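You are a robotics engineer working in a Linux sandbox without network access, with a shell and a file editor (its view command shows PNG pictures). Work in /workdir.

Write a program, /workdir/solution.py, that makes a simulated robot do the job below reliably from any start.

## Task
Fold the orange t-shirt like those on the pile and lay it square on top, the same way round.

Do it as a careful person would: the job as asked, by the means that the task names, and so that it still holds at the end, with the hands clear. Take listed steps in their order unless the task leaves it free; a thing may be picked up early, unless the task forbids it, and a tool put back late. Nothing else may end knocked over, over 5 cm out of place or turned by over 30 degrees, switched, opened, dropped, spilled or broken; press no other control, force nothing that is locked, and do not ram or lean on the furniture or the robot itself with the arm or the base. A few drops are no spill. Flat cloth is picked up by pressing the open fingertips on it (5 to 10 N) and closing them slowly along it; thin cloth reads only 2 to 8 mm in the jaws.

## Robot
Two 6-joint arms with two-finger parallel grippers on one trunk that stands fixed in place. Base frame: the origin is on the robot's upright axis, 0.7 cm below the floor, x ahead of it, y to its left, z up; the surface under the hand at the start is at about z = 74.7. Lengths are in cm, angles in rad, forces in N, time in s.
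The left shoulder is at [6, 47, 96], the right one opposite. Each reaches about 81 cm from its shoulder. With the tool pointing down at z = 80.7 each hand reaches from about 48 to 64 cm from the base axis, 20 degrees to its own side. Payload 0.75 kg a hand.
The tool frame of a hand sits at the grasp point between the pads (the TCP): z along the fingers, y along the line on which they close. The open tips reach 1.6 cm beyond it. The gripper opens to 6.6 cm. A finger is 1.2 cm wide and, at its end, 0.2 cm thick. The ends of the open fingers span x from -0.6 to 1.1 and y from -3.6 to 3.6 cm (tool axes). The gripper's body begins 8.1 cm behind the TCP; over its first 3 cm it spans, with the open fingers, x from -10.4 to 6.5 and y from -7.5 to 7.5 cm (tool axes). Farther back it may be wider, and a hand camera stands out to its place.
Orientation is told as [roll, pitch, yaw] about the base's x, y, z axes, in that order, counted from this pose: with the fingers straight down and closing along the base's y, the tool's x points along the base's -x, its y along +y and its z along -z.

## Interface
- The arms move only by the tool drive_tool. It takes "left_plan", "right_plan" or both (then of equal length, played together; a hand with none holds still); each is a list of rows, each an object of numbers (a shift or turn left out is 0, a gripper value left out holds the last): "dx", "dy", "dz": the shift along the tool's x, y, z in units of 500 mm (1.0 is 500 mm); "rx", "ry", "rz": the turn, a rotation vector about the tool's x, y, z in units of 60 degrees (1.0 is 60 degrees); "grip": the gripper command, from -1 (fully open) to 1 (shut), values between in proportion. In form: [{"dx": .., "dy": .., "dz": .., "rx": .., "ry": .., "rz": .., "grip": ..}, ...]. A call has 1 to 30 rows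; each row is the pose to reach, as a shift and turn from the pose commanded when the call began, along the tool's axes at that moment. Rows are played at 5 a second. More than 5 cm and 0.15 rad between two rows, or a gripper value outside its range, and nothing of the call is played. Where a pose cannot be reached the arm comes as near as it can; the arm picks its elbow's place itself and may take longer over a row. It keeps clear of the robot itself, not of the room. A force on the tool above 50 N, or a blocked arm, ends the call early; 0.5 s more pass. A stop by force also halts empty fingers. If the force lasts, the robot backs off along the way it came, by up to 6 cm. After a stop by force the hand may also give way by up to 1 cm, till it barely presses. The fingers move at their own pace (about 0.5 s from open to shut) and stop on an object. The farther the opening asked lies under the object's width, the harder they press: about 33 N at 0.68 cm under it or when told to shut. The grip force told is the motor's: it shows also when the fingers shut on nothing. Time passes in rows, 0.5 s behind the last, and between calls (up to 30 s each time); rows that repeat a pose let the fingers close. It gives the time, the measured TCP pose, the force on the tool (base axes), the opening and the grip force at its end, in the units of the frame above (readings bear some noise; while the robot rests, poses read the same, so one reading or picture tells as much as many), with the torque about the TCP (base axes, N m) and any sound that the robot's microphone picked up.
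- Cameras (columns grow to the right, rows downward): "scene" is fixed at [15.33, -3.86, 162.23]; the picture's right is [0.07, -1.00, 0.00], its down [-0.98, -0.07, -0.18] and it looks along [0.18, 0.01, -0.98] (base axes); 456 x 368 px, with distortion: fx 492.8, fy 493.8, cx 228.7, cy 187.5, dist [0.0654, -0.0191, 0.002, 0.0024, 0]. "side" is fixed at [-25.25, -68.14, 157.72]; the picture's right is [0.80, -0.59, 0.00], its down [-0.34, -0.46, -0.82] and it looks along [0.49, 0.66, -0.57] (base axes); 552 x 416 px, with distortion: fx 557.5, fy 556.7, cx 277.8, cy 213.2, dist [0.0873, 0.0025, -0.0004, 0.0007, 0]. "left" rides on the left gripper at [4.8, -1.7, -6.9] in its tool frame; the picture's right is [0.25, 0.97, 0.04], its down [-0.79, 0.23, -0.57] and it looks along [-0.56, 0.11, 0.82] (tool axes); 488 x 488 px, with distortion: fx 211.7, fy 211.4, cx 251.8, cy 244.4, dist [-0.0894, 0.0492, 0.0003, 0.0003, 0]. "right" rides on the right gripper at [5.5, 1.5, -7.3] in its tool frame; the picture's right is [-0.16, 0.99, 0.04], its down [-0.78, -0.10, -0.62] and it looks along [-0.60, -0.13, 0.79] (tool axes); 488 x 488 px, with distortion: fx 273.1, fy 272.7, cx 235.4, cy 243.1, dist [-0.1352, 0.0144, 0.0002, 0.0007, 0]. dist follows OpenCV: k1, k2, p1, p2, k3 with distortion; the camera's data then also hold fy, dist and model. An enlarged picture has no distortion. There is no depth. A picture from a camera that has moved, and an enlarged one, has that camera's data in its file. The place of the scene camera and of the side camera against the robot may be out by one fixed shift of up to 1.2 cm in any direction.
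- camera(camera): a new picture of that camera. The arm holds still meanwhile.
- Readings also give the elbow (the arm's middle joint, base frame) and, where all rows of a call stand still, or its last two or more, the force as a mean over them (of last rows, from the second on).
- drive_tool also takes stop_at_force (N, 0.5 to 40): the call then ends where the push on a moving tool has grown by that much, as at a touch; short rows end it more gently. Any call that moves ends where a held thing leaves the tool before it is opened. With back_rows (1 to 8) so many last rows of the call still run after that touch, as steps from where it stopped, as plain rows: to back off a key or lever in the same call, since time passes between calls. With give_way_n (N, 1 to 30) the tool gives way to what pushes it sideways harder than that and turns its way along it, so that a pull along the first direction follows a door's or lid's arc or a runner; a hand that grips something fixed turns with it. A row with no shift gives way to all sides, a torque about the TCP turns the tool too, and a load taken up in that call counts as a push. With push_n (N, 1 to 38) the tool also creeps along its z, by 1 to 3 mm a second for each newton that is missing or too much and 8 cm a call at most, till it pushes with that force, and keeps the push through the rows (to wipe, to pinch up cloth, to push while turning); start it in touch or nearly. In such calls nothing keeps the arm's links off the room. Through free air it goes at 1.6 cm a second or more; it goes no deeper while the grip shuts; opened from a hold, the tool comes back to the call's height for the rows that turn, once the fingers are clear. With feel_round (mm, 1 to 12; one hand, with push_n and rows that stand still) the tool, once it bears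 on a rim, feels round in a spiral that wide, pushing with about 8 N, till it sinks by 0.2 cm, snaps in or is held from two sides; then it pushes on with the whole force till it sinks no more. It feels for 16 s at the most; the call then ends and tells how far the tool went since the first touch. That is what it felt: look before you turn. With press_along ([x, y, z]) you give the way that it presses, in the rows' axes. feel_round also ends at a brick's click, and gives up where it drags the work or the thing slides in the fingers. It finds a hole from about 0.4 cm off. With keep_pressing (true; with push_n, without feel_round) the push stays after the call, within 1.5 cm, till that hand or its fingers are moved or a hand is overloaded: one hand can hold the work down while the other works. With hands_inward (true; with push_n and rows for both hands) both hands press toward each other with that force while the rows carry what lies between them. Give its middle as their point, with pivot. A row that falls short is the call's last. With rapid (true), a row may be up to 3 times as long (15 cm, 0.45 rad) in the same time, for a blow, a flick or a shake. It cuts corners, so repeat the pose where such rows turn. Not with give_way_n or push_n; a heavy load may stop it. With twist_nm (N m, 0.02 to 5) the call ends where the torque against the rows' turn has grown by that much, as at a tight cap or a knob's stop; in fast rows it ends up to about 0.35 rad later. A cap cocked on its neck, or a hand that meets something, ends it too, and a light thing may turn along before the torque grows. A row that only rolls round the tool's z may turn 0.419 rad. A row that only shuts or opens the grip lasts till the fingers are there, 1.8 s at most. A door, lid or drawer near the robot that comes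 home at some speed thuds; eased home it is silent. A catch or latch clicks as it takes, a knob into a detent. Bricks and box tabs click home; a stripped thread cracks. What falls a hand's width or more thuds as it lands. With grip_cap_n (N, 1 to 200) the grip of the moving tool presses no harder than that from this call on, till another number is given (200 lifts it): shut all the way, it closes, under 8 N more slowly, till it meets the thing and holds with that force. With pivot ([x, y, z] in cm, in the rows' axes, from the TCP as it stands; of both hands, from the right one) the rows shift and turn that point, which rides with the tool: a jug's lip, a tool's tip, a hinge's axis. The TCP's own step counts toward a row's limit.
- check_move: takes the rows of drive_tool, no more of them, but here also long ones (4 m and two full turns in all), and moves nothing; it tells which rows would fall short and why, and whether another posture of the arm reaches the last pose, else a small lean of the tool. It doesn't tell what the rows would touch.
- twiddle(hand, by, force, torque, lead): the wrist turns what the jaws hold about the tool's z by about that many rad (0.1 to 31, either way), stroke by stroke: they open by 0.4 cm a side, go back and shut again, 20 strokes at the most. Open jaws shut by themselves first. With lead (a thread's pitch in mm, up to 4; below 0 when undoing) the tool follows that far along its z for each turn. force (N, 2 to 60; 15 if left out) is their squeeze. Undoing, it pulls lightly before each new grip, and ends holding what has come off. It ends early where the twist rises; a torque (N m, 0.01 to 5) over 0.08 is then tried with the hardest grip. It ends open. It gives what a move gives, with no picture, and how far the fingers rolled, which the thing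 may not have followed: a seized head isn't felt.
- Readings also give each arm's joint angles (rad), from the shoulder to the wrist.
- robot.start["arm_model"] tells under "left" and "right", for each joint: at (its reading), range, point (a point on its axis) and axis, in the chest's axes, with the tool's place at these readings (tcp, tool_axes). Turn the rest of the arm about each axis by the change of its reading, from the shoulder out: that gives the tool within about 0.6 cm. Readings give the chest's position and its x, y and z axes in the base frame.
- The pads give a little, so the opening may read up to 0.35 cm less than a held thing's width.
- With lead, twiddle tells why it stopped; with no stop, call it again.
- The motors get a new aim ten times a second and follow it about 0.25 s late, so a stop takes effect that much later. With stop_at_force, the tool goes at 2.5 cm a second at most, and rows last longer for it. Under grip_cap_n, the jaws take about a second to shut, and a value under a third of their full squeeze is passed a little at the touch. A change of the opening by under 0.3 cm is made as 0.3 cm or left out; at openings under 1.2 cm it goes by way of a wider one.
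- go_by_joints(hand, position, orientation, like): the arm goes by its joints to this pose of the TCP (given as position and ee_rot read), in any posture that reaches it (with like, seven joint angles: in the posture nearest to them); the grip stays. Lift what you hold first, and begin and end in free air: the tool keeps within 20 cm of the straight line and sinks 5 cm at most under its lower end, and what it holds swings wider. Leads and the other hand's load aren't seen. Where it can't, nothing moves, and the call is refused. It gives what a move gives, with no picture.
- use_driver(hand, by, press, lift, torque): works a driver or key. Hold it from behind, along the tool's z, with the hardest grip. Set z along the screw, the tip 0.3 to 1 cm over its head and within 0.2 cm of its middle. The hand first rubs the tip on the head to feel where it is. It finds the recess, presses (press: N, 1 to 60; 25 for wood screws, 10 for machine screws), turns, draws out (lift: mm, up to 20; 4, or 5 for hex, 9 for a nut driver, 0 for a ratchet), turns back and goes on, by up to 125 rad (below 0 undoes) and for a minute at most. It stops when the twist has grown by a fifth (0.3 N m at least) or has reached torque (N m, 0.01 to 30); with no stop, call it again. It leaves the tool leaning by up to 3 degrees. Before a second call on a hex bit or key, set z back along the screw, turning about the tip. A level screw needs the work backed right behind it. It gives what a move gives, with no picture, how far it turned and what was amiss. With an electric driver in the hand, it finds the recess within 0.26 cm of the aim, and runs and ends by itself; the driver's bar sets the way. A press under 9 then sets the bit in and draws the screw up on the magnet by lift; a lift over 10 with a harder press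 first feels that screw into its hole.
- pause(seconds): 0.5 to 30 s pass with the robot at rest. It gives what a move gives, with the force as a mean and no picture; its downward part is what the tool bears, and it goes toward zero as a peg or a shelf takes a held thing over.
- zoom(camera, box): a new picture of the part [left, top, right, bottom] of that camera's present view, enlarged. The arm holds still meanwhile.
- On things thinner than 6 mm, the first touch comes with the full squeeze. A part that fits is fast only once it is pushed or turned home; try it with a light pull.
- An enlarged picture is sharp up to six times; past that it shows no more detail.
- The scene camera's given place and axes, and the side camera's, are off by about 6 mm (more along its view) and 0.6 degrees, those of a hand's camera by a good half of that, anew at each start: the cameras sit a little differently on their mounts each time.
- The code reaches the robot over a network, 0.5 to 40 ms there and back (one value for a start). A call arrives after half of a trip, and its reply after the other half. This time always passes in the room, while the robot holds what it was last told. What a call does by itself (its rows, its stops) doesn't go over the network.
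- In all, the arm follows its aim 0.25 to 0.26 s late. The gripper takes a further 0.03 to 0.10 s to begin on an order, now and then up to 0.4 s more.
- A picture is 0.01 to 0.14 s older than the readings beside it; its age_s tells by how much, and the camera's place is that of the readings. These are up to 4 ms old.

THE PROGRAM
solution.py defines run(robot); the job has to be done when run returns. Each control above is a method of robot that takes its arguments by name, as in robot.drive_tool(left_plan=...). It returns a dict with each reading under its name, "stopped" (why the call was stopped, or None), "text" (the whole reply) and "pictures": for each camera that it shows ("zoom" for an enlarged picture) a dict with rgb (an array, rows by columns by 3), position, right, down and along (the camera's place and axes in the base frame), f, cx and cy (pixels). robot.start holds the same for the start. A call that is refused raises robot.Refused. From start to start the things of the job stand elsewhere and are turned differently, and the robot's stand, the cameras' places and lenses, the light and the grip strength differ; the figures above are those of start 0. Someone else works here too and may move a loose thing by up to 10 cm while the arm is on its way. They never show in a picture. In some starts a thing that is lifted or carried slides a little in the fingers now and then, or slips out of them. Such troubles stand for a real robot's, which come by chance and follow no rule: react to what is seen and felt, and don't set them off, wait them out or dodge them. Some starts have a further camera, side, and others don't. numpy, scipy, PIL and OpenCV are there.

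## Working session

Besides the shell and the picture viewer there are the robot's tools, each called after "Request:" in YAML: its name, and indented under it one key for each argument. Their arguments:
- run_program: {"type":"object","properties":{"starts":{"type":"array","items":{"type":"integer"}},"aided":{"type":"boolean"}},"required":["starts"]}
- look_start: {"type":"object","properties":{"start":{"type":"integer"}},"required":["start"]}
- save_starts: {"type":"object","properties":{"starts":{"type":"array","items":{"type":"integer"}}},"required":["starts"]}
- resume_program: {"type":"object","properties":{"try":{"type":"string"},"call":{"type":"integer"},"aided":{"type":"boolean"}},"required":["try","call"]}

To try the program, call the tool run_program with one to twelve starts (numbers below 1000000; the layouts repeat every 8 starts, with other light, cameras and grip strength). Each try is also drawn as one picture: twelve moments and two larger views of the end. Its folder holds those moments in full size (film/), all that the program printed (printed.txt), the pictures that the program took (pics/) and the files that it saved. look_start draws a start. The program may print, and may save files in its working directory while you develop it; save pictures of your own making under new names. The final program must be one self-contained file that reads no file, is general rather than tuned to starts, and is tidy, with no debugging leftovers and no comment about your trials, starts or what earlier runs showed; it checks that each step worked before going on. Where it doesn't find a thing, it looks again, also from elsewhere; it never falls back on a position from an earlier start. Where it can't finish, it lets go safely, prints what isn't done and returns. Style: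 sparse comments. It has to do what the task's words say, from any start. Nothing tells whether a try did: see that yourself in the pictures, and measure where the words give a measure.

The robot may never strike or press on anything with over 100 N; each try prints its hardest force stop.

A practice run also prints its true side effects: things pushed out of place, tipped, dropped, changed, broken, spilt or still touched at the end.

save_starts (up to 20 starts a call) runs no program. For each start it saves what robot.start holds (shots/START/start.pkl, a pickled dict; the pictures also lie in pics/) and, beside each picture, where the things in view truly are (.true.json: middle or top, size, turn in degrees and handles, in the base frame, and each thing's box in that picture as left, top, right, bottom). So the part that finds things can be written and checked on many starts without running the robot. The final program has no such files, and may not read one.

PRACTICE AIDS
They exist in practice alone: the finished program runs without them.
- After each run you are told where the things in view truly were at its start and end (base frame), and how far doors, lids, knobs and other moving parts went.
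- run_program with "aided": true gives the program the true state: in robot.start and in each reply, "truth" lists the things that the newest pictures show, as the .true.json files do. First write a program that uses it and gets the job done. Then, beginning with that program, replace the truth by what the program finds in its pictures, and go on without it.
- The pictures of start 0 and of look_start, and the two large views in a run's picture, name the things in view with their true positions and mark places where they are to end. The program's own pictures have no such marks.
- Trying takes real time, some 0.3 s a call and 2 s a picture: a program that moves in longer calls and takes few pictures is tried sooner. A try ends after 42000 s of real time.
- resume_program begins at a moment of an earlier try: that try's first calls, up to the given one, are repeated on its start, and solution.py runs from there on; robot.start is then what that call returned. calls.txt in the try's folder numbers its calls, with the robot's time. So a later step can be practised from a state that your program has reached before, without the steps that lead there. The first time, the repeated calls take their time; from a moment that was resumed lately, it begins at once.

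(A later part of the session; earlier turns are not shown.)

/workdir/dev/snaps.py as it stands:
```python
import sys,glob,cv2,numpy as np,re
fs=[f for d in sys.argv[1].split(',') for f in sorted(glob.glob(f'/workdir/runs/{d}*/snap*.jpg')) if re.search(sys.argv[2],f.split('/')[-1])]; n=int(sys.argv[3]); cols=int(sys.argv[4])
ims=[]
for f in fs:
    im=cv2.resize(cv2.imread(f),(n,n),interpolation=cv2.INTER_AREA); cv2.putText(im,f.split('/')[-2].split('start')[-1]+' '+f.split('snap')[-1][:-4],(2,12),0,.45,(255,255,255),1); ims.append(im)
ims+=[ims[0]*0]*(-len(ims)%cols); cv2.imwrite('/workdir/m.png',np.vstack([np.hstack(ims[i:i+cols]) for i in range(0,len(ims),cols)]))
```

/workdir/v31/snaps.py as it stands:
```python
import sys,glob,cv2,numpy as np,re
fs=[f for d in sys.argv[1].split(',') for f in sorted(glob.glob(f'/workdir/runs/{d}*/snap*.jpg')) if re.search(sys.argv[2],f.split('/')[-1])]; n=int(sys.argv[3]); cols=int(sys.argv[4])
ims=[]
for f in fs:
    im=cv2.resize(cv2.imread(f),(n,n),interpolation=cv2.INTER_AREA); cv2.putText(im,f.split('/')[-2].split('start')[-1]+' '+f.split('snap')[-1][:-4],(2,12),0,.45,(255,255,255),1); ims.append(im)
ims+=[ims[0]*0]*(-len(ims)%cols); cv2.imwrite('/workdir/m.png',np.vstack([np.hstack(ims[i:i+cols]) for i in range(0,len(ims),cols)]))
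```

```bash
cd /workdir; for r in 042 043; do echo == $r; cat runs/${r}_start89/log.txt | cut -c1-230 | grep -v '^  [lr] \|slabs\|start keys'; done; grep -l -i "scoop" dev/*.py v31/* runs/*/solution.py 2>/dev/null | head; ls runs/043_start89
```

```text
== 042
VAR 825 /workdir/runs/042_start89
pile [ 47.21 -41.76] -3 [22.15 20.15  4.87]
LOOK 1 survey area 459 [[56.0, -0.5, 77.0], [56.6, 1.0, 75.9], [49.5, 1.0, 76.3], [47.3, -1.2, 77.2]] [59.9, -0.6, 75.1] 0.27 real 1230
packet [48.04  0.39] -2.93640870004547 size 23.8 20.3 fill 0.95 [[10.8, 12.0, 11.8, 11.7, 11.7, 11.9, 12.1, 10.7], [-11.5, -11.7, -11.8, -11.8, -11.9, -11.9, -12.0, -12.1]] [[9.9, 10.0, 10.2, 10.2, 10.2, 10.3, 10.2, 10.4], [-9.3, 
LOOK 2 turned area 480 [[42.6, -3.2, 76.6], [44.0, -4.2, 75.5], [45.4, 2.7, 76.0], [43.8, 5.5, 76.9]] [42.2, -7.3, 75.1] 0.28 real 1350
packet [45.27  4.33] -103.5314273023 size 24.7 21.3 fill 0.91 [[12.1, 12.3, 13.0, 12.2, 11.8, 11.6, 11.3, 11.1], [-10.8, -11.2, -11.6, -12.2, -12.7, -13.1, -13.5, -13.6]] [[8.8, 9.5, 10.0, 10.5, 11.1, 11.5, 11.9, 11.7], [-11.2, -1
 snap before [[42.6, -3.2, 76.6], [44.0, -4.2, 75.5], [45.4, 2.7, 76.0], [43.8, 5.5, 76.9]] [42.2, -7.3, 75.1] [6.56, 6.58]
 snap before [[42.6, -3.2, 76.6], [44.0, -4.2, 75.5], [45.4, 2.7, 76.0], [43.8, 5.5, 76.9]] [42.2, -7.3, 75.1] [6.56, 6.58]
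pinch right [42.92 -1.61] 76 [-11.   0. 166.]
 snap shut [[43.7, -1.0, 74.8], [45.0, -1.6, 75.6], [46.1, 3.8, 76.1], [44.3, 6.6, 76.9]] [44.2, -2.7, 74.8] [6.56, 0.72]
 snap shut [[43.7, -1.0, 74.8], [45.0, -1.6, 75.6], [46.1, 3.8, 76.1], [44.3, 6.6, 76.9]] [44.2, -2.7, 74.8] [6.56, 0.72]
 snap h7 [[43.0, 0.2, 79.5], [44.3, -0.3, 80.6], [45.9, 3.9, 76.5], [44.2, 6.9, 76.8]] [43.8, -1.0, 78.7] [6.56, 0.43]
 snap h7 [[43.0, 0.2, 79.5], [44.3, -0.3, 80.6], [45.9, 3.9, 76.5], [44.2, 6.9, 76.8]] [43.8, -1.0, 78.8] [6.56, 0.43]
 snap h15 [[44.1, 5.0, 85.5], [45.3, 4.3, 86.8], [46.5, 6.5, 79.8], [44.7, 8.5, 77.9]] [45.1, 4.2, 84.7] [6.56, 0.43]
 snap h15 [[44.1, 5.0, 85.5], [45.3, 4.3, 86.8], [46.5, 6.4, 79.8], [44.7, 8.5, 77.9]] [45.1, 4.2, 84.7] [6.56, 0.43]
 snap h28 [[44.6, 6.7, 97.7], [45.8, 5.6, 99.4], [47.8, 6.9, 91.6], [47.1, 9.3, 89.0]] [45.8, 5.8, 97.3] [6.56, 0.43]
 snap h28 [[44.6, 6.7, 97.7], [45.8, 5.6, 99.4], [47.7, 6.7, 91.6], [47.0, 9.1, 88.9]] [45.8, 5.8, 97.4] [6.56, 0.43]
 snap hung [[44.6, 6.7, 97.7], [45.8, 5.6, 99.4], [47.5, 6.5, 91.5], [46.7, 8.8, 88.8]] [45.8, 5.8, 97.4] [6.56, 0.43]
  ! stopped in row 7 (right hand): the force on the tool passed its limit at 50 N (the readings are from after the stop) (hand on the other arm); the commanded pose is now the measured one ['left hand out of reach, approached as f
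 snap above [[36.1, -40.5, 97.9], [36.1, -42.7, 100.2], [36.9, -40.6, 92.3], [35.8, -37.2, 90.0]] [35.1, -42.2, 98.6] [6.56, 0.41]
 snap t0.3 [[41.3, -41.0, 94.1], [41.7, -43.1, 96.4], [40.3, -41.3, 88.4], [38.4, -37.9, 86.6]] [40.5, -42.7, 95.0] [6.56, 0.41]
 snap t0.8 [[47.8, -41.1, 90.6], [48.8, -43.4, 92.8], [44.1, -41.6, 86.0], [41.6, -38.2, 85.7]] [47.4, -42.9, 91.7] [6.56, 0.41]
 snap t1.1 [[50.7, -41.1, 86.3], [52.2, -43.7, 88.1], [45.5, -41.9, 83.7], [43.2, -38.4, 84.7]] [50.6, -43.2, 87.4] [6.56, 0.41]
 snap t1.4 [[51.6, -41.1, 82.4], [53.4, -43.7, 83.9], [46.2, -42.1, 82.2], [44.4, -38.7, 84.1]] [51.8, -43.2, 83.3] [6.56, 0.41]
 snap lain [[51.6, -41.1, 82.4], [53.4, -43.7, 83.9], [46.2, -42.1, 82.2], [44.4, -38.7, 84.1]] [51.8, -43.2, 83.3] [6.56, 0.41]
 snap wiped [[53.2, -41.8, 82.0], [54.7, -45.1, 83.2], [46.1, -42.1, 82.1], [44.7, -38.5, 84.3]] [51.5, -44.1, 83.0] [6.56, 3.01]
follow 0.6878727634194831 21.633831355010784 19.771813683526123 6.019706749485902
LOOK 21 top area 0 [[53.2, -41.8, 81.9], [54.7, -45.2, 83.2], [46.1, -42.1, 82.1], [44.7, -38.5, 84.4]] [51.5, -44.1, 83.0] 0.2 real 1624
 true [[-12.1, 0.1], [6.2, -6.1], [10.0, 7.9], [-10.9, 11.8]] pile [[-9.3, -9.5], [9.7, -8.9], [11.5, 9.2], [-9.7, 7.3]] neck [ 3.58 -1.29] thick 7.6
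overhang [[2.1, 1.5], [-1.0, -0.5], [0.6, -0.7], [1.1, 0.6]] lime []
 snap end [[53.2, -41.8, 81.9], [54.7, -45.2, 83.2], [46.1, -42.1, 82.1], [44.7, -38.5, 84.4]] [51.5, -44.1, 83.0] [6.56, 6.58]
 snap end [[53.2, -41.8, 81.9], [54.7, -45.2, 83.2], [46.1, -42.1, 82.1], [44.7, -38.5, 84.4]] [51.5, -44.1, 83.0] [6.56, 6.58]
real 1627.7400915622711
== 043
VAR 756 /workdir/runs/043_start89
pile [ 47.21 -41.8 ] -3 [22.33 20.12  4.72]
LOOK 1 survey area 459 [[56.0, -0.5, 77.0], [56.6, 1.0, 75.9], [49.5, 1.0, 76.3], [47.3, -1.2, 77.2]] [59.9, -0.6, 75.1] 0.27 real 16
packet [48.03  0.39] -3.0643010650300253 size 23.8 20.3 fill 0.95 [[10.8, 11.9, 11.9, 11.8, 11.7, 11.8, 12.1, 10.7], [-11.4, -11.7, -11.8, -11.8, -11.8, -11.9, -12.1, -12.2]] [[9.8, 9.9, 10.2, 10.3, 10.3, 10.3, 10.2, 10.3], [-9.4,
pile [ 42.51 -11.2 ] -5 [22.08 19.69  4.93]
LOOK 2 turned area 481 [[33.4, 13.8, 75.2], [32.8, 12.4, 75.9], [39.5, 11.1, 76.1], [41.9, 12.9, 77.4]] [29.8, 14.8, 75.2] 0.27 real 161
packet [41.35 11.69] 163.58885172518134 size 24.5 20.5 fill 0.96 [[11.3, 12.1, 12.1, 12.0, 12.2, 12.4, 12.5, 11.1], [-12.4, -12.6, -12.3, -12.0, -12.1, -12.0, -12.1, -12.0]] [[10.4, 10.4, 10.5, 10.6, 10.5, 10.5, 10.2, 10.1], [-9.0
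 snap before [[33.4, 13.8, 75.2], [32.8, 12.4, 75.9], [39.5, 11.1, 76.1], [41.9, 12.9, 77.4]] [29.8, 14.8, 75.2] [6.56, 6.58]
pinch left [37.16 18.06] -16 [-9. 10. 65.]
pinch right [34.05  7.51] -16 [  9.  10. -98.]
 snap shut [[34.3, 13.0, 75.6], [34.3, 12.6, 75.7], [40.3, 10.8, 76.2], [42.9, 12.5, 77.4]] [33.4, 14.6, 77.2] [0.72, 0.78]
 snap shut [[34.3, 13.0, 75.6], [34.3, 12.6, 75.7], [40.3, 10.8, 76.2], [42.9, 12.5, 77.4]] [33.4, 14.6, 77.2] [0.72, 0.78]
 snap h7 [[36.9, 12.5, 79.4], [36.1, 10.9, 78.6], [41.0, 11.4, 76.4], [43.7, 13.4, 77.3]] [35.4, 13.1, 80.4] [0.69, 0.68]
 snap h7 [[36.9, 12.5, 79.4], [36.1, 10.9, 78.6], [41.0, 11.4, 76.4], [43.7, 13.4, 77.3]] [35.3, 13.1, 80.5] [0.69, 0.68]
 snap h15 [[42.2, 11.0, 87.9], [41.5, 9.5, 86.7], [43.6, 11.3, 81.6], [46.5, 13.3, 81.0]] [40.4, 11.7, 88.9] [0.69, 0.68]
 snap h15 [[42.2, 11.0, 87.9], [41.5, 9.5, 86.7], [43.7, 11.3, 81.6], [46.5, 13.3, 81.0]] [40.4, 11.7, 88.9] [0.69, 0.68]
 snap h29 [[43.6, 10.7, 101.8], [43.2, 9.4, 100.9], [43.7, 12.1, 94.6], [46.0, 14.4, 93.8]] [41.8, 11.5, 103.0] [0.69, 0.68]
 snap h29 [[43.6, 10.7, 101.8], [43.1, 9.4, 101.0], [43.7, 12.0, 94.7], [46.0, 14.3, 93.8]] [41.8, 11.5, 103.0] [0.69, 0.68]
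 snap above [[32.2, -10.0, 99.1], [32.0, -11.6, 98.9], [32.2, -9.9, 92.0], [33.8, -7.2, 90.7]] [30.4, -9.4, 100.5] [0.68, 0.67]
 snap above [[32.2, -10.0, 99.1], [32.0, -11.6, 98.9], [32.1, -9.9, 92.0], [33.7, -7.2, 90.7]] [30.4, -9.4, 100.5] [0.68, 0.67]
 snap t0.3 [[37.5, -10.6, 95.8], [37.3, -12.2, 95.4], [36.9, -10.8, 85.3], [37.9, -7.2, 87.0]] [35.6, -10.1, 97.0] [0.68, 0.67]
 snap t0.8 [[43.9, -11.1, 92.4], [43.9, -12.7, 91.2], [40.1, -10.8, 82.3], [43.9, -7.5, 83.2]] [42.0, -10.5, 93.1] [0.68, 0.67]
 snap t1.1 [[47.1, -11.5, 88.0], [47.1, -13.0, 86.5], [40.9, -10.9, 80.4], [44.7, -7.8, 80.4]] [45.2, -10.9, 88.5] [0.68, 0.67]
 snap t1.4 [[48.2, -11.5, 83.7], [48.3, -13.3, 82.4], [40.9, -11.0, 80.2], [44.4, -7.7, 80.3]] [46.3, -11.0, 84.2] [0.68, 0.67]
 snap lain [[48.3, -11.6, 83.7], [48.3, -13.3, 82.4], [40.9, -11.0, 80.2], [44.4, -7.7, 80.3]] [46.3, -11.0, 84.2] [0.68, 0.67]
 snap lain [[48.3, -11.6, 83.7], [48.3, -13.3, 82.4], [40.9, -11.0, 80.2], [44.4, -7.7, 80.3]] [46.3, -11.0, 84.2] [0.68, 0.67]
 snap wiped [[53.7, -12.2, 81.5], [50.7, -13.0, 81.2], [41.2, -11.2, 80.4], [44.6, -7.6, 80.4]] [53.8, -12.3, 82.1] [2.98, 2.97]
 snap wiped [[53.7, -12.2, 81.5], [50.7, -13.0, 81.2], [41.2, -11.2, 80.4], [44.6, -7.6, 80.4]] [53.8, -12.3, 82.1] [2.98, 2.97]
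follow 0.685404339250493 22.82346062244985 19.672613945217662 8.027096263895283
LOOK 22 top area 18 [[53.7, -12.2, 81.5], [50.7, -13.1, 81.3], [41.2, -11.2, 80.4], [44.5, -7.6, 80.4]] [53.7, -12.2, 82.1] 0.27 real 581
 true [[-10.7, -5.5], [11.3, -6.7], [14.3, 8.1], [-8.4, 12.6]] pile [[-9.0, -9.4], [9.1, -9.3], [11.5, 9.0], [-9.6, 8.6]] neck [10.59  0.61] thick 4.9
overhang [[2.3, 3.2], [0.6, -0.2], [2.9, 1.6], [-2.2, 0.4]] lime [[-3.5, 3.1], [-3.7, 2.9], [-3.7, 3.3], [-3.7, 3.0], [-3.7, 3.2]]
 snap end [[53.7, -12.2, 81.5], [50.7, -13.1, 81.3], [41.2, -11.2, 80.4], [44.5, -7.6, 80.4]] [53.7, -12.2, 82.1] [6.57, 6.59]
 snap end [[53.7, -12.2, 81.5], [50.7, -13.1, 81.3], [41.2, -11.2, 80.4], [44.5, -7.6, 80.4]] [53.7, -12.2, 82.1] [6.57, 6.59]
 snap end [[53.7, -12.2, 81.5], [50.7, -13.1, 81.3], [41.2, -11.2, 80.4], [44.5, -7.6, 80.4]] [53.7, -12.2, 82.1] [6.57, 6.59]
 snap end [[53.7, -12.2, 81.5], [50.7, -13.1, 81.3], [41.2, -11.2, 80.4], [44.5, -7.6, 80.4]] [53.7, -12.2, 82.1] [6.57, 6.59]
real 591.0317316055298
runs/011_start21/solution.py
runs/012_start21/solution.py
runs/013_start21/solution.py
runs/014_start21/solution.py
runs/015_start21/solution.py
runs/016_start21/solution.py
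runs/017_start21/solution.py
runs/018_start21/solution.py
runs/019_start21/solution.py
runs/020_start21/solution.py
calls.txt
film
film.png
log.txt
look01_survey.jpg
look01_survey.pkl
look02_turned.jpg
look02_turned.pkl
look22_top.jpg
look22_top.pkl
pics
printed.txt
snap03_before.jpg
snap04_shut.jpg
snap05_shut.jpg
snap06_h7.jpg
snap07_h7.jpg
snap08_h15.jpg
snap09_h15.jpg
snap10_h29.jpg
snap11_h29.jpg
snap12_above.jpg
snap13_above.jpg
snap14_t0.3.jpg
snap15_t0.8.jpg
snap16_t1.1.jpg
snap17_t1.4.jpg
snap18_lain.jpg
snap19_lain.jpg
snap20_wiped.jpg
snap21_wiped.jpg
snap23_end.jpg
snap24_end.jpg
snap25_end.jpg
snap26_end.jpg
solution.py
track.pkl
```

```bash
cd /workdir; grep -B8 -A8 "snap wiped" runs/043_start89/log.txt | cut -c1-200 | head -40; echo; grep -B8 -A8 "2.99, 3.04" runs/045_start91/log.txt | cut -c1-200; sed -n '/^def main/,$p' runs/043_start89/solution.py; grep -n -i scoop runs/020_start21/solution.py | head -3; cd dev; python3 snaps.py 043_start89,045_start91 "shut|lain|wiped|end" 300 6
```

```text
 snap t1.1 [[47.1, -11.5, 88.0], [47.1, -13.0, 86.5], [40.9, -10.9, 80.4], [44.7, -7.8, 80.4]] [45.2, -10.9, 88.5] [0.68, 0.67]
  l t440.2 (36s) cmd [49.1 -5.3 86.1] err [-0.7  0.1 -1.6] F [-8.2  9.8  0.8] gap 0.68 
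  r t440.2 (36s) cmd [ 48.2 -17.8  86.4] err [-0.6 -0.1 -1.7] F [-7.3 -4.   1.4] gap 0.67 
 snap t1.4 [[48.2, -11.5, 83.7], [48.3, -13.3, 82.4], [40.9, -11.0, 80.2], [44.4, -7.7, 80.3]] [46.3, -11.0, 84.2] [0.68, 0.67]
 snap lain [[48.3, -11.6, 83.7], [48.3, -13.3, 82.4], [40.9, -11.0, 80.2], [44.4, -7.7, 80.3]] [46.3, -11.0, 84.2] [0.68, 0.67]
 snap lain [[48.3, -11.6, 83.7], [48.3, -13.3, 82.4], [40.9, -11.0, 80.2], [44.4, -7.7, 80.3]] [46.3, -11.0, 84.2] [0.68, 0.67]
  l t443.0 (31s) cmd [56.1 -6.  86.6] err [-0.6  0.2 -1.8] F [-7.7  6.6  1.7] gap 2.98 
  r t443.0 (31s) cmd [ 55.1 -18.5  86.9] err [-0.5  0.  -2. ] F [-12.3  -5.2   0. ] gap 2.97 
 snap wiped [[53.7, -12.2, 81.5], [50.7, -13.0, 81.2], [41.2, -11.2, 80.4], [44.6, -7.6, 80.4]] [53.8, -12.3, 82.1] [2.98, 2.97]
 snap wiped [[53.7, -12.2, 81.5], [50.7, -13.0, 81.2], [41.2, -11.2, 80.4], [44.6, -7.6, 80.4]] [53.8, -12.3, 82.1] [2.98, 2.97]
  l t444.4 (11s) cmd [56.1 -6.  96.6] err [-0.5 -0.  -4.2] F [ 1.1 -2.1 -4.3] gap 2.98 
  r t444.4 (11s) cmd [ 55.1 -18.5  96.9] err [-0.2  0.2 -3.4] F [-1.6 -2.1 -3.3] gap 2.97 
  l t449.9 (4s) cmd [ 30.  45. 112.] err [ 0.2 -0.3 -0.8] F [ 4.2 -0.8  3.3] gap 6.57 
  r t449.9 (4s) cmd [ 30. -45. 112.] err [ 0.5  0.3 -1.2] F [4.  0.9 2.3] gap 6.59 
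  l t453.8 (1s) cmd [ 34.  21. 119.] err [ 0.1  0.  -0.7] F [-5.5  5.8 -6.5] gap 6.57 
  r t453.8 (1s) cmd [ 34. -21. 119.] err [ 0.1  0.1 -0.7] F [-2.  -1.2 -1.3] gap 6.59 
  l t455.1 (1s) cmd [ 37.5  20.  120. ] err [ 0.1  0.  -0.7] F [-6.7  6.3 -7.4] gap 6.57 
  r t455.1 (1s) cmd [ 37.5 -20.  120. ] err [ 0.1 -0.  -0.7] F [-7.9 -7.3 -9.1] gap 6.59 

  l t488.0 (18s) cmd [45.5 -5.4 84.2] err [-0.9 -0.  -1.1] F [-9.6  9.2  2. ] gap 0.70 
  r t488.0 (18s) cmd [ 45.3 -17.9  84.7] err [-0.9  0.  -1.4] F [-8.2 -3.   0.9] gap 0.26 
 snap lain [[44.0, -11.8, 81.2], [36.5, -3.7, 79.3], [33.9, -17.0, 80.0], [40.2, -9.9, 81.4]] [43.0, -11.9, 81.8] [0.7, 0.26]
LOOK 15 lain area 0 [[44.0, -11.8, 81.2], [36.5, -3.7, 79.3], [33.9, -17.0, 80.0], [40.2, -9.9, 81.4]] [43.0, -11.9, 81.8] 0.19 real 1101
 slabs [[40.6, -11.1], [41.0, -11.9], [42.0, -11.5]]
overhang [[0.3, 0.0, -3.7, -5.6], [0.2, 0.2, 0.4, -2.9], [-1.0, -0.6, -0.6, -7.0], [1.1, 0.4, 3.3, 3.3]] lime [[-5.5, 0.0]]
  l t491.5 (35s) cmd [54.9 -5.5 83.3] err [-0.5  0.3 -1.6] F [-10.8  10.    2.5] gap 2.99 
  r t491.5 (35s) cmd [ 54.9 -18.4  83.9] err [-0.7 -0.  -1.7] F [-10.8  -5.7  -0.1] gap 3.04 
 snap lain [[43.2, -12.1, 80.4], [36.3, -3.7, 79.3], [33.7, -16.9, 80.2], [39.4, -9.8, 82.1]] [43.8, -11.8, 82.1] [2.99, 3.04]
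  l t493.5 (3s) cmd [54.4 -5.2 95.3] err [-0.2  0.1 -3.6] F [ 0.5 -0.4 -3.2] gap 2.99 
  r t493.5 (3s) cmd [ 54.2 -18.4  95.9] err [-0.4 -0.3 -3.3] F [-0.8  0.  -2.9] gap 3.04 
  l t499.3 (3s) cmd [ 30.  45. 112.] err [ 0.4 -0.2 -0.3] F [ 4.5 -1.3  2.5] gap 6.55 
  r t499.3 (3s) cmd [ 30. -45. 112.] err [ 0.4  0.1 -0.7] F [4.8 1.1 3.9] gap 6.61 
  l t502.9 (1s) cmd [ 34.  21. 119.] err [ 0.   0.1 -0.8] F [-2.9  3.6 -3.1] gap 6.55 
  r t502.9 (1s) cmd [ 34. -21. 119.] err [-0.  -0.3 -0.9] F [-6.  -6.5 -8. ] gap 6.61 
  l t504.1 (1s) cmd [ 37.5  20.  120. ] err [ 0.3  0.3 -0.8] F [-5.7  5.9 -6.5] gap 6.55 
  r t504.1 (1s) cmd [ 37.5 -20.  120. ] err [ 0.  -0.2 -0.8] F [-7.2 -6.4 -8.3] gap 6.61 
def main(robot):
    job, sight = begin(robot); L, R = job.hands; rig = job.rig; z = job.z
    crease, length, width = job.packet(sight, Pose(0, 0, 0))
    def twist(hand, start, end, spin, height):
        yaw = hand.outward(end) - spin / 2
        a, b, c = ({hand: (at(p, z + height + TIP), upright(t), OPEN)} for p, t in ((start, yaw), (end, yaw), (end, yaw + spin)))
        pos, rot = a[hand][:2]
        rig.move({hand: [(pos + 12 * UP, rot, OPEN), (pos + 3.5 * UP, rot)]}, rest=1)
        rig.steer({hand: (pos + .5 * UP, rot)})
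        offset = hand.pos - pos - 1.2 * UP
        rows = [row[hand] for row in [a] * 3 + between(a, b, 2.2, .1)] + [(b[hand][0], upright(yaw + t * spin), OPEN) for t in (*np.linspace(0, 1.08, 11), 1.08, 1)]
        job.press([{hand: (pos + offset, hand.reaching(pos + offset, rot, .3), OPEN)} for pos, rot, _ in rows], 3)
        rig.move({hand: [(hand.pos - at(hand.lag, -3), None), (hand.pos - at(hand.lag, -12), None)]}, step=2)
    twist(L, crease.world([length / 2, 0]), (40.5, 13), np.pi, 2.2)
    job.slide_pile(Pose(42, -11, 0))
    crease, length, width = job.packet(job.look('turned'), Pose(0, 0, np.pi))
    way = -crease.axes[0]; facing = heading(way); pile = job.pile; span = 11
    def held(xy, height, facing, lean=0, span=span):
        across = at(frame(facing)[1], 0)
        return {h: h.touching(at(xy, z + height) + h.side * span / 2 * across, turn(-lean * across) @ upright(facing + 1.45 * h.side, -.2)) for h in job.hands}
    def see(tag, size=36, cams=('scene', 'left')): [job.snap(tag, c, (L.fingertips + R.fingertips) / 2 - 4 * UP, size) for c in cams]
    spot = crease.world([length - 6.5, 0])
    job.snap('before', 'scene', at(crease.world([12, 0]), z), 36)
    job.pinch({h: (spot + h.side * span / 2 * frame(facing)[1], way) for h in job.hands}, 6.5, {h: r for h, (_, r) in held(spot, 0, facing, .15).items()}, tries=1)
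    see('shut')
    for d, h in ((2, 7), (7, 15), (8, 29)):
        job.carry(held(spot + d * way, h, facing, 0, span + .7), step=2); see('h%d' % h)
    drop = length - 6.5
    def over(a, h, lean=0): return held(pile.centre + a * pile.axes[0], pile.height + h, pile.angle, lean, span + .7)
    a0 = 1.5 - length / 2
    job.carry(over(a0, drop + 6), step=2.5)
    rig.steer(over(a0, drop + 1.5), step=2, rest=1); see('above')
    for t in (.35, .8, 1.15, 1.42):
        rig.steer(over(a0 + (drop - 1.3) * np.sin(t), (drop - 1) * np.cos(t) + t * .5), 1, step=1.5); see('t%.1f' % t, cams=('scene',))
    see('lain')
    rig.move({h: [(None, None, opening(3)), (h.pos + at(7 * pile.axes[0], .5), None)] for h in job.hands}, step=1)
    see('wiped')
    rig.move({h: [(h.pos + 10 * UP, None)] for h in job.hands})
    job.covered = True
    job.overhang(); [job.snap('end', c, at(pile.centre, z + 7), 32) for c in ('scene', 'right', 'left')]
    job.park([R]); job.watch(L, (46, 20, 88), at(pile.centre, z + 6)); job.snap('end', 'left', at(pile.centre, z + 6), 32)


1129:    def scoop(self, crease, roll):
1150:        offset = self.scoop(crease, roll)
```

View /workdir/m.png

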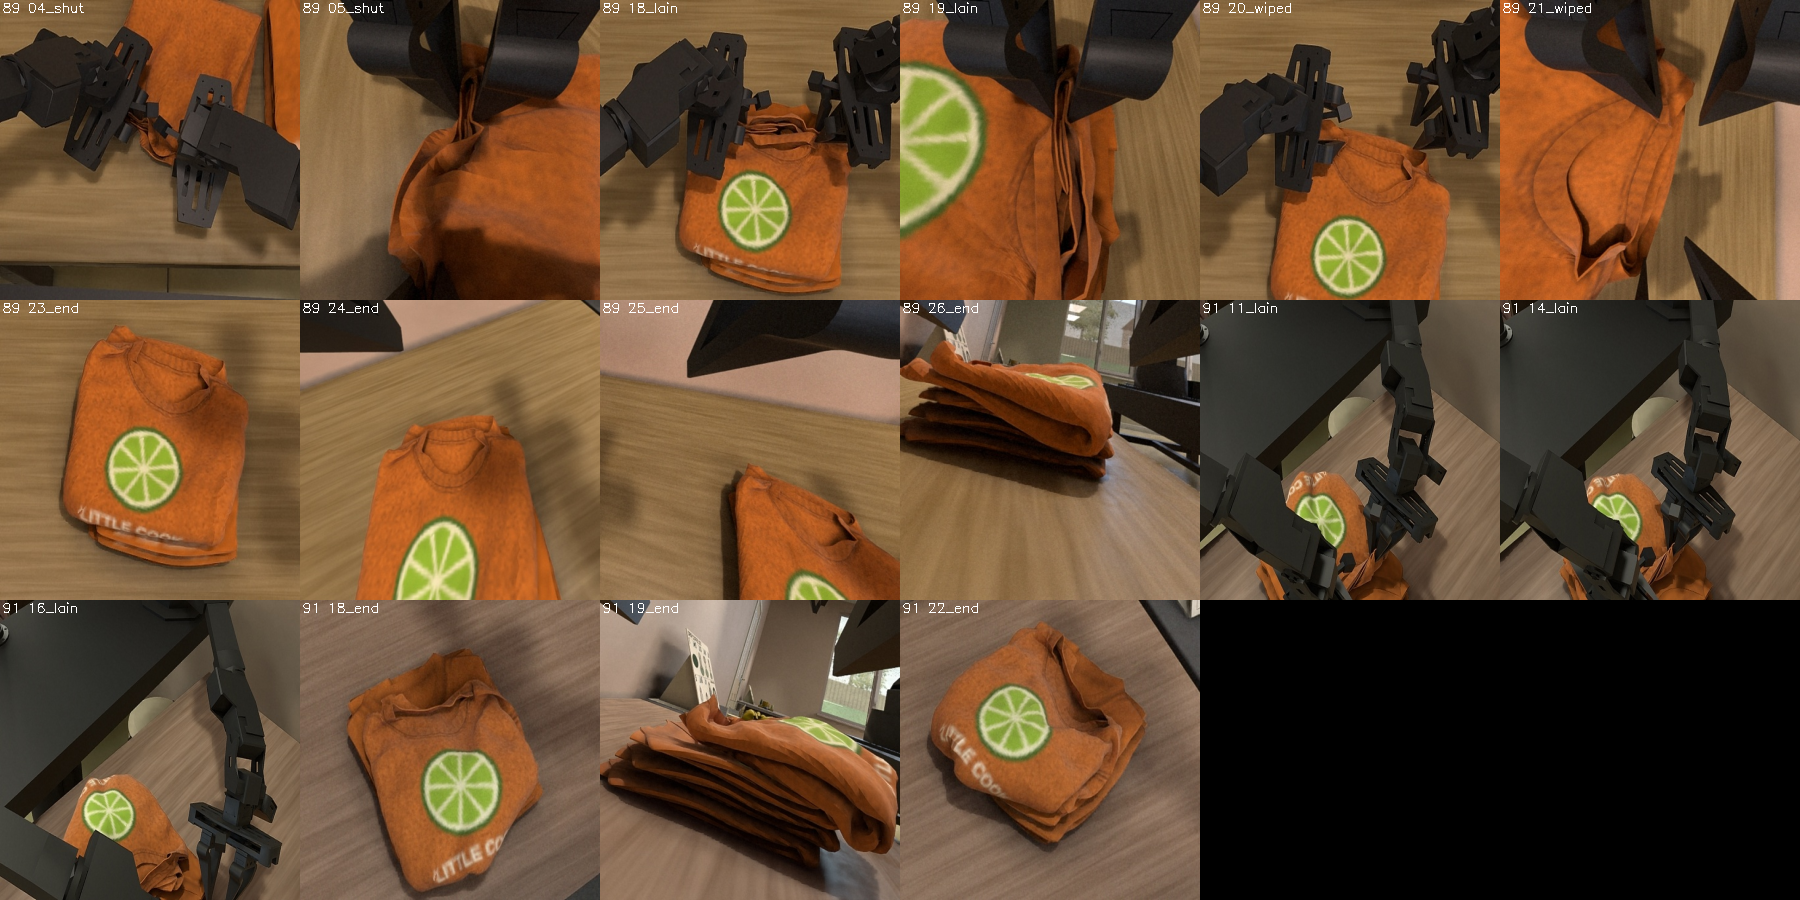

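```bash
cd /workdir; sed -n 1120,1185p runs/020_start21/solution.py; for r in 011 012 013 014; do echo $r; ls runs/${r}_start21 | tr '\n' ' '; echo; done; grep -n "scoop" runs/01[1-4]_start21/solution.py
```

```text
        places = np.arange(-7, 8)
        for _ in range(2):
            sides, ends = sight.sides_at(pose, places), sight.ends_at(pose, places, 0)
            skew = (np.polyfit(places, sides.mean(1), 1)[0] - np.polyfit(places, ends[:, 1], 1)[0]) / 2
            pose = Pose(*pose.world([0, sides.mean()]), pose.angle + skew)
        length, width = np.percentile(ends[:, 0], 80) - ends[:, 1].mean(), np.mean(sides[:, 0] - sides[:, 1])
        log('packet', pose.origin, np.degrees(pose.angle), 'size %.1f %.1f' % (length, width), 'fill %.2f' % (sight.area / length / width), ends.T[:, ::2], sides.T[:, ::2], self.tee['corners'], self.tee['top_z'] - self.z)  #D
        return Pose(*pose.world([ends[:, 1].mean(), 0]), pose.angle), length, width

    def scoop(self, crease, roll):
        """Slide one finger under the crease and shut the other onto it; gives how far off its middle they hold."""
        hand, way = self.right, at(crease.axes[0], 0)
        rot = upright(crease.angle, 1) @ turn(roll * UP)
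        lower_tip = TIP * rot[:, 2] - 3.6 * rot[:, 1] * np.sign(rot[2, 1])
        pos = at(crease.origin, self.z) - 2 * way - lower_tip
        route = [(pos + 26 * UP, upright(hand.outward(pos) - .6)), (pos + 22 * UP, rot, OPEN), (pos + 4 * UP, rot)]
        expect(self.rig.move({hand: route}), 'the arm could not get to the crease')
        self.rig.steer({hand: (pos + UP, rot)})
        self.rig.move({hand: [(hand.pos - UP, None)]}, step=.3)
        self.rig.move({hand: [(hand.pos + 5.3 * way - .3 * UP, None)]}, step=.8)
        self.peek('slid')  #D
        self.rig.move({hand: [(None, None, SHUT)]}, rest=1)
        self.peek('shut')  #D
        self.check_hold([hand])
        return crease.local(hand.fingertips[:2])[1]

    def lay_on_pile(self, crease, length):
        """The shirt hangs from its crease; drawn back over the pile, it comes to lie face up."""
        hand, pile, way = self.right, self.pile, crease.axes[0]
        roll = -np.pi / 2 if .3 < wrap(pile.angle - hand.outward(pile.centre)) < 2.5 else np.pi / 2
        offset = self.scoop(crease, roll)
        offset += self.offset; log('offset', offset)  #D

        def hanging(xy, height, facing):
            return {hand: hand.tilted(at(xy, self.z + height), facing, turn(-roll * UP))}

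        def over(place, height):
            return hanging(pile.centre + np.array([place, -offset]) @ pile.axes, pile.height + height, pile.angle)
        start, facing, high = hand.fingertips[:2], crease.angle - np.pi, pile.height + 27
        midway = hand.shoulder[:2] + 44 * unit(start + pile.centre - 2 * hand.shoulder[:2])
        self.carry(hanging(start + 6 * way, 16, facing), hanging(start + 2 * way, 28, facing), step=2.5)
        self.peek('lifted')  #D
        self.carry(*(hanging(midway, high, a) for a in np.linspace(facing, wrap(pile.angle - .5) + .5, 4)), over(12, 27), step=2.5, rest=2)
        self.peek('above')  #D
        self.carry(over(12, 21), over(4, 20), over(-3, 15), step=2)
        self.covered = True
        self.rig.steer(over(-length / 2 - .8, 2.2), rounds=3, step=1.5)
        self.peek('lain')  #D
        self.rig.move({hand: [(None, None, opening(4)), (hand.pos - at(3 * pile.axes[0], -3), None)]}, step=1)
        self.peek('out')  #D
        self.rig.move({hand: [(hand.pos + 12 * UP, None)]})

    def overhang(self):
        """How far cloth juts out over the pile: for each of two places on the left, the right, the collar's end and the crease."""
        views, pile = self.look('top', True).views, self.pile
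        level = self.z + pile.height + .8
        for view in views:
            view.classify(level, self.top)
        sight, pose = Sight(views, level, polygon(pile.corners())), Pose(*pile.centre, pile.angle)
        over = np.concatenate([abs(sight.sides_at(pose, (5, -6))).T - pile.width / 2, abs(sight.ends_at(pose, (5, -5), 0)).T - pile.length / 2])
        top = max((t for t in self.truth.values() if 'folded' in t['name']), key=lambda t: t['top_z'], default=None)  #D
        log('overhang', over.tolist(), 'lime', [pose.local(p).round(1).tolist() for v in views for p, r in limes(v, level, 1.5)])  #D
        if top: log('true', pose.local(np.array(self.tee['corners'])[:, :2]).round(1).tolist(), 'pile', pose.local(np.array(top['corners'])[:, :2]).round(1).tolist(), 'neck', pose.local(self.tee['neck'][:2]), 'thick', self.tee['top_z'] - top['top_z'])  #D
        return over

    def square_up(self, over):
011
calls.txt film film.png log.txt pics printed.txt solution.py track.pkl 
012
calls.txt film film.png log.txt look01_survey.jpg look01_survey.pkl look03_laid.jpg look03_laid.pkl look07_near.jpg look07_near.pkl pics printed.txt snap02_hung.jpg snap04_over.jpg snap05_over.jpg snap06_wiped.jpg solution.py track.pkl 
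013
calls.txt film film.png log.txt look01_survey.jpg look01_survey.pkl look04_laid.jpg look04_laid.pkl look08_near.jpg look08_near.pkl look12_far.jpg look12_far.pkl look14_drawn.jpg look14_drawn.pkl look18_hem.jpg look18_hem.pkl pics printed.txt snap02_hung.jpg snap03_dragged.jpg snap05_over.jpg snap06_over.jpg snap07_wiped.jpg snap09_over.jpg snap10_over.jpg snap11_wiped.jpg snap13_drawn.jpg snap15_over.jpg snap16_over.jpg snap17_wiped.jpg snap19_shoved.jpg solution.py track.pkl 
014
calls.txt film film.png log.txt look01_survey.jpg look01_survey.pkl look02_laid.jpg look02_laid.pkl look04_near.jpg look04_near.pkl look06_far.jpg look06_far.pkl look07_drawn.jpg look07_drawn.pkl look09_hem.jpg look09_hem.pkl look11_shoved.jpg look11_shoved.pkl look20_top.jpg look20_top.pkl look23_top.jpg look23_top.pkl pics printed.txt snap03_wiped.jpg snap05_wiped.jpg snap08_wiped.jpg snap10_shoved.jpg snap12_slid.jpg snap13_shut.jpg snap14_above.jpg snap15_above.jpg snap16_lain.jpg snap17_lain.jpg snap18_out.jpg snap19_out.jpg snap21_shoved.jpg snap22_shoved.jpg snap24_end.jpg snap25_end.jpg solution.py track.pkl 
runs/011_start21/solution.py:1126:    def scoop(self, crease, roll):
runs/011_start21/solution.py:1147:        offset = self.scoop(crease, roll)
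runs/012_start21/solution.py:1126:    def scoop(self, crease, roll):
runs/012_start21/solution.py:1147:        offset = self.scoop(crease, roll)
runs/013_start21/solution.py:1128:    def scoop(self, crease, roll):
runs/013_start21/solution.py:1149:        offset = self.scoop(crease, roll)
runs/014_start21/solution.py:1113:    def scoop(self, crease, roll):
runs/014_start21/solution.py:1134:        offset = self.scoop(crease, roll)
```

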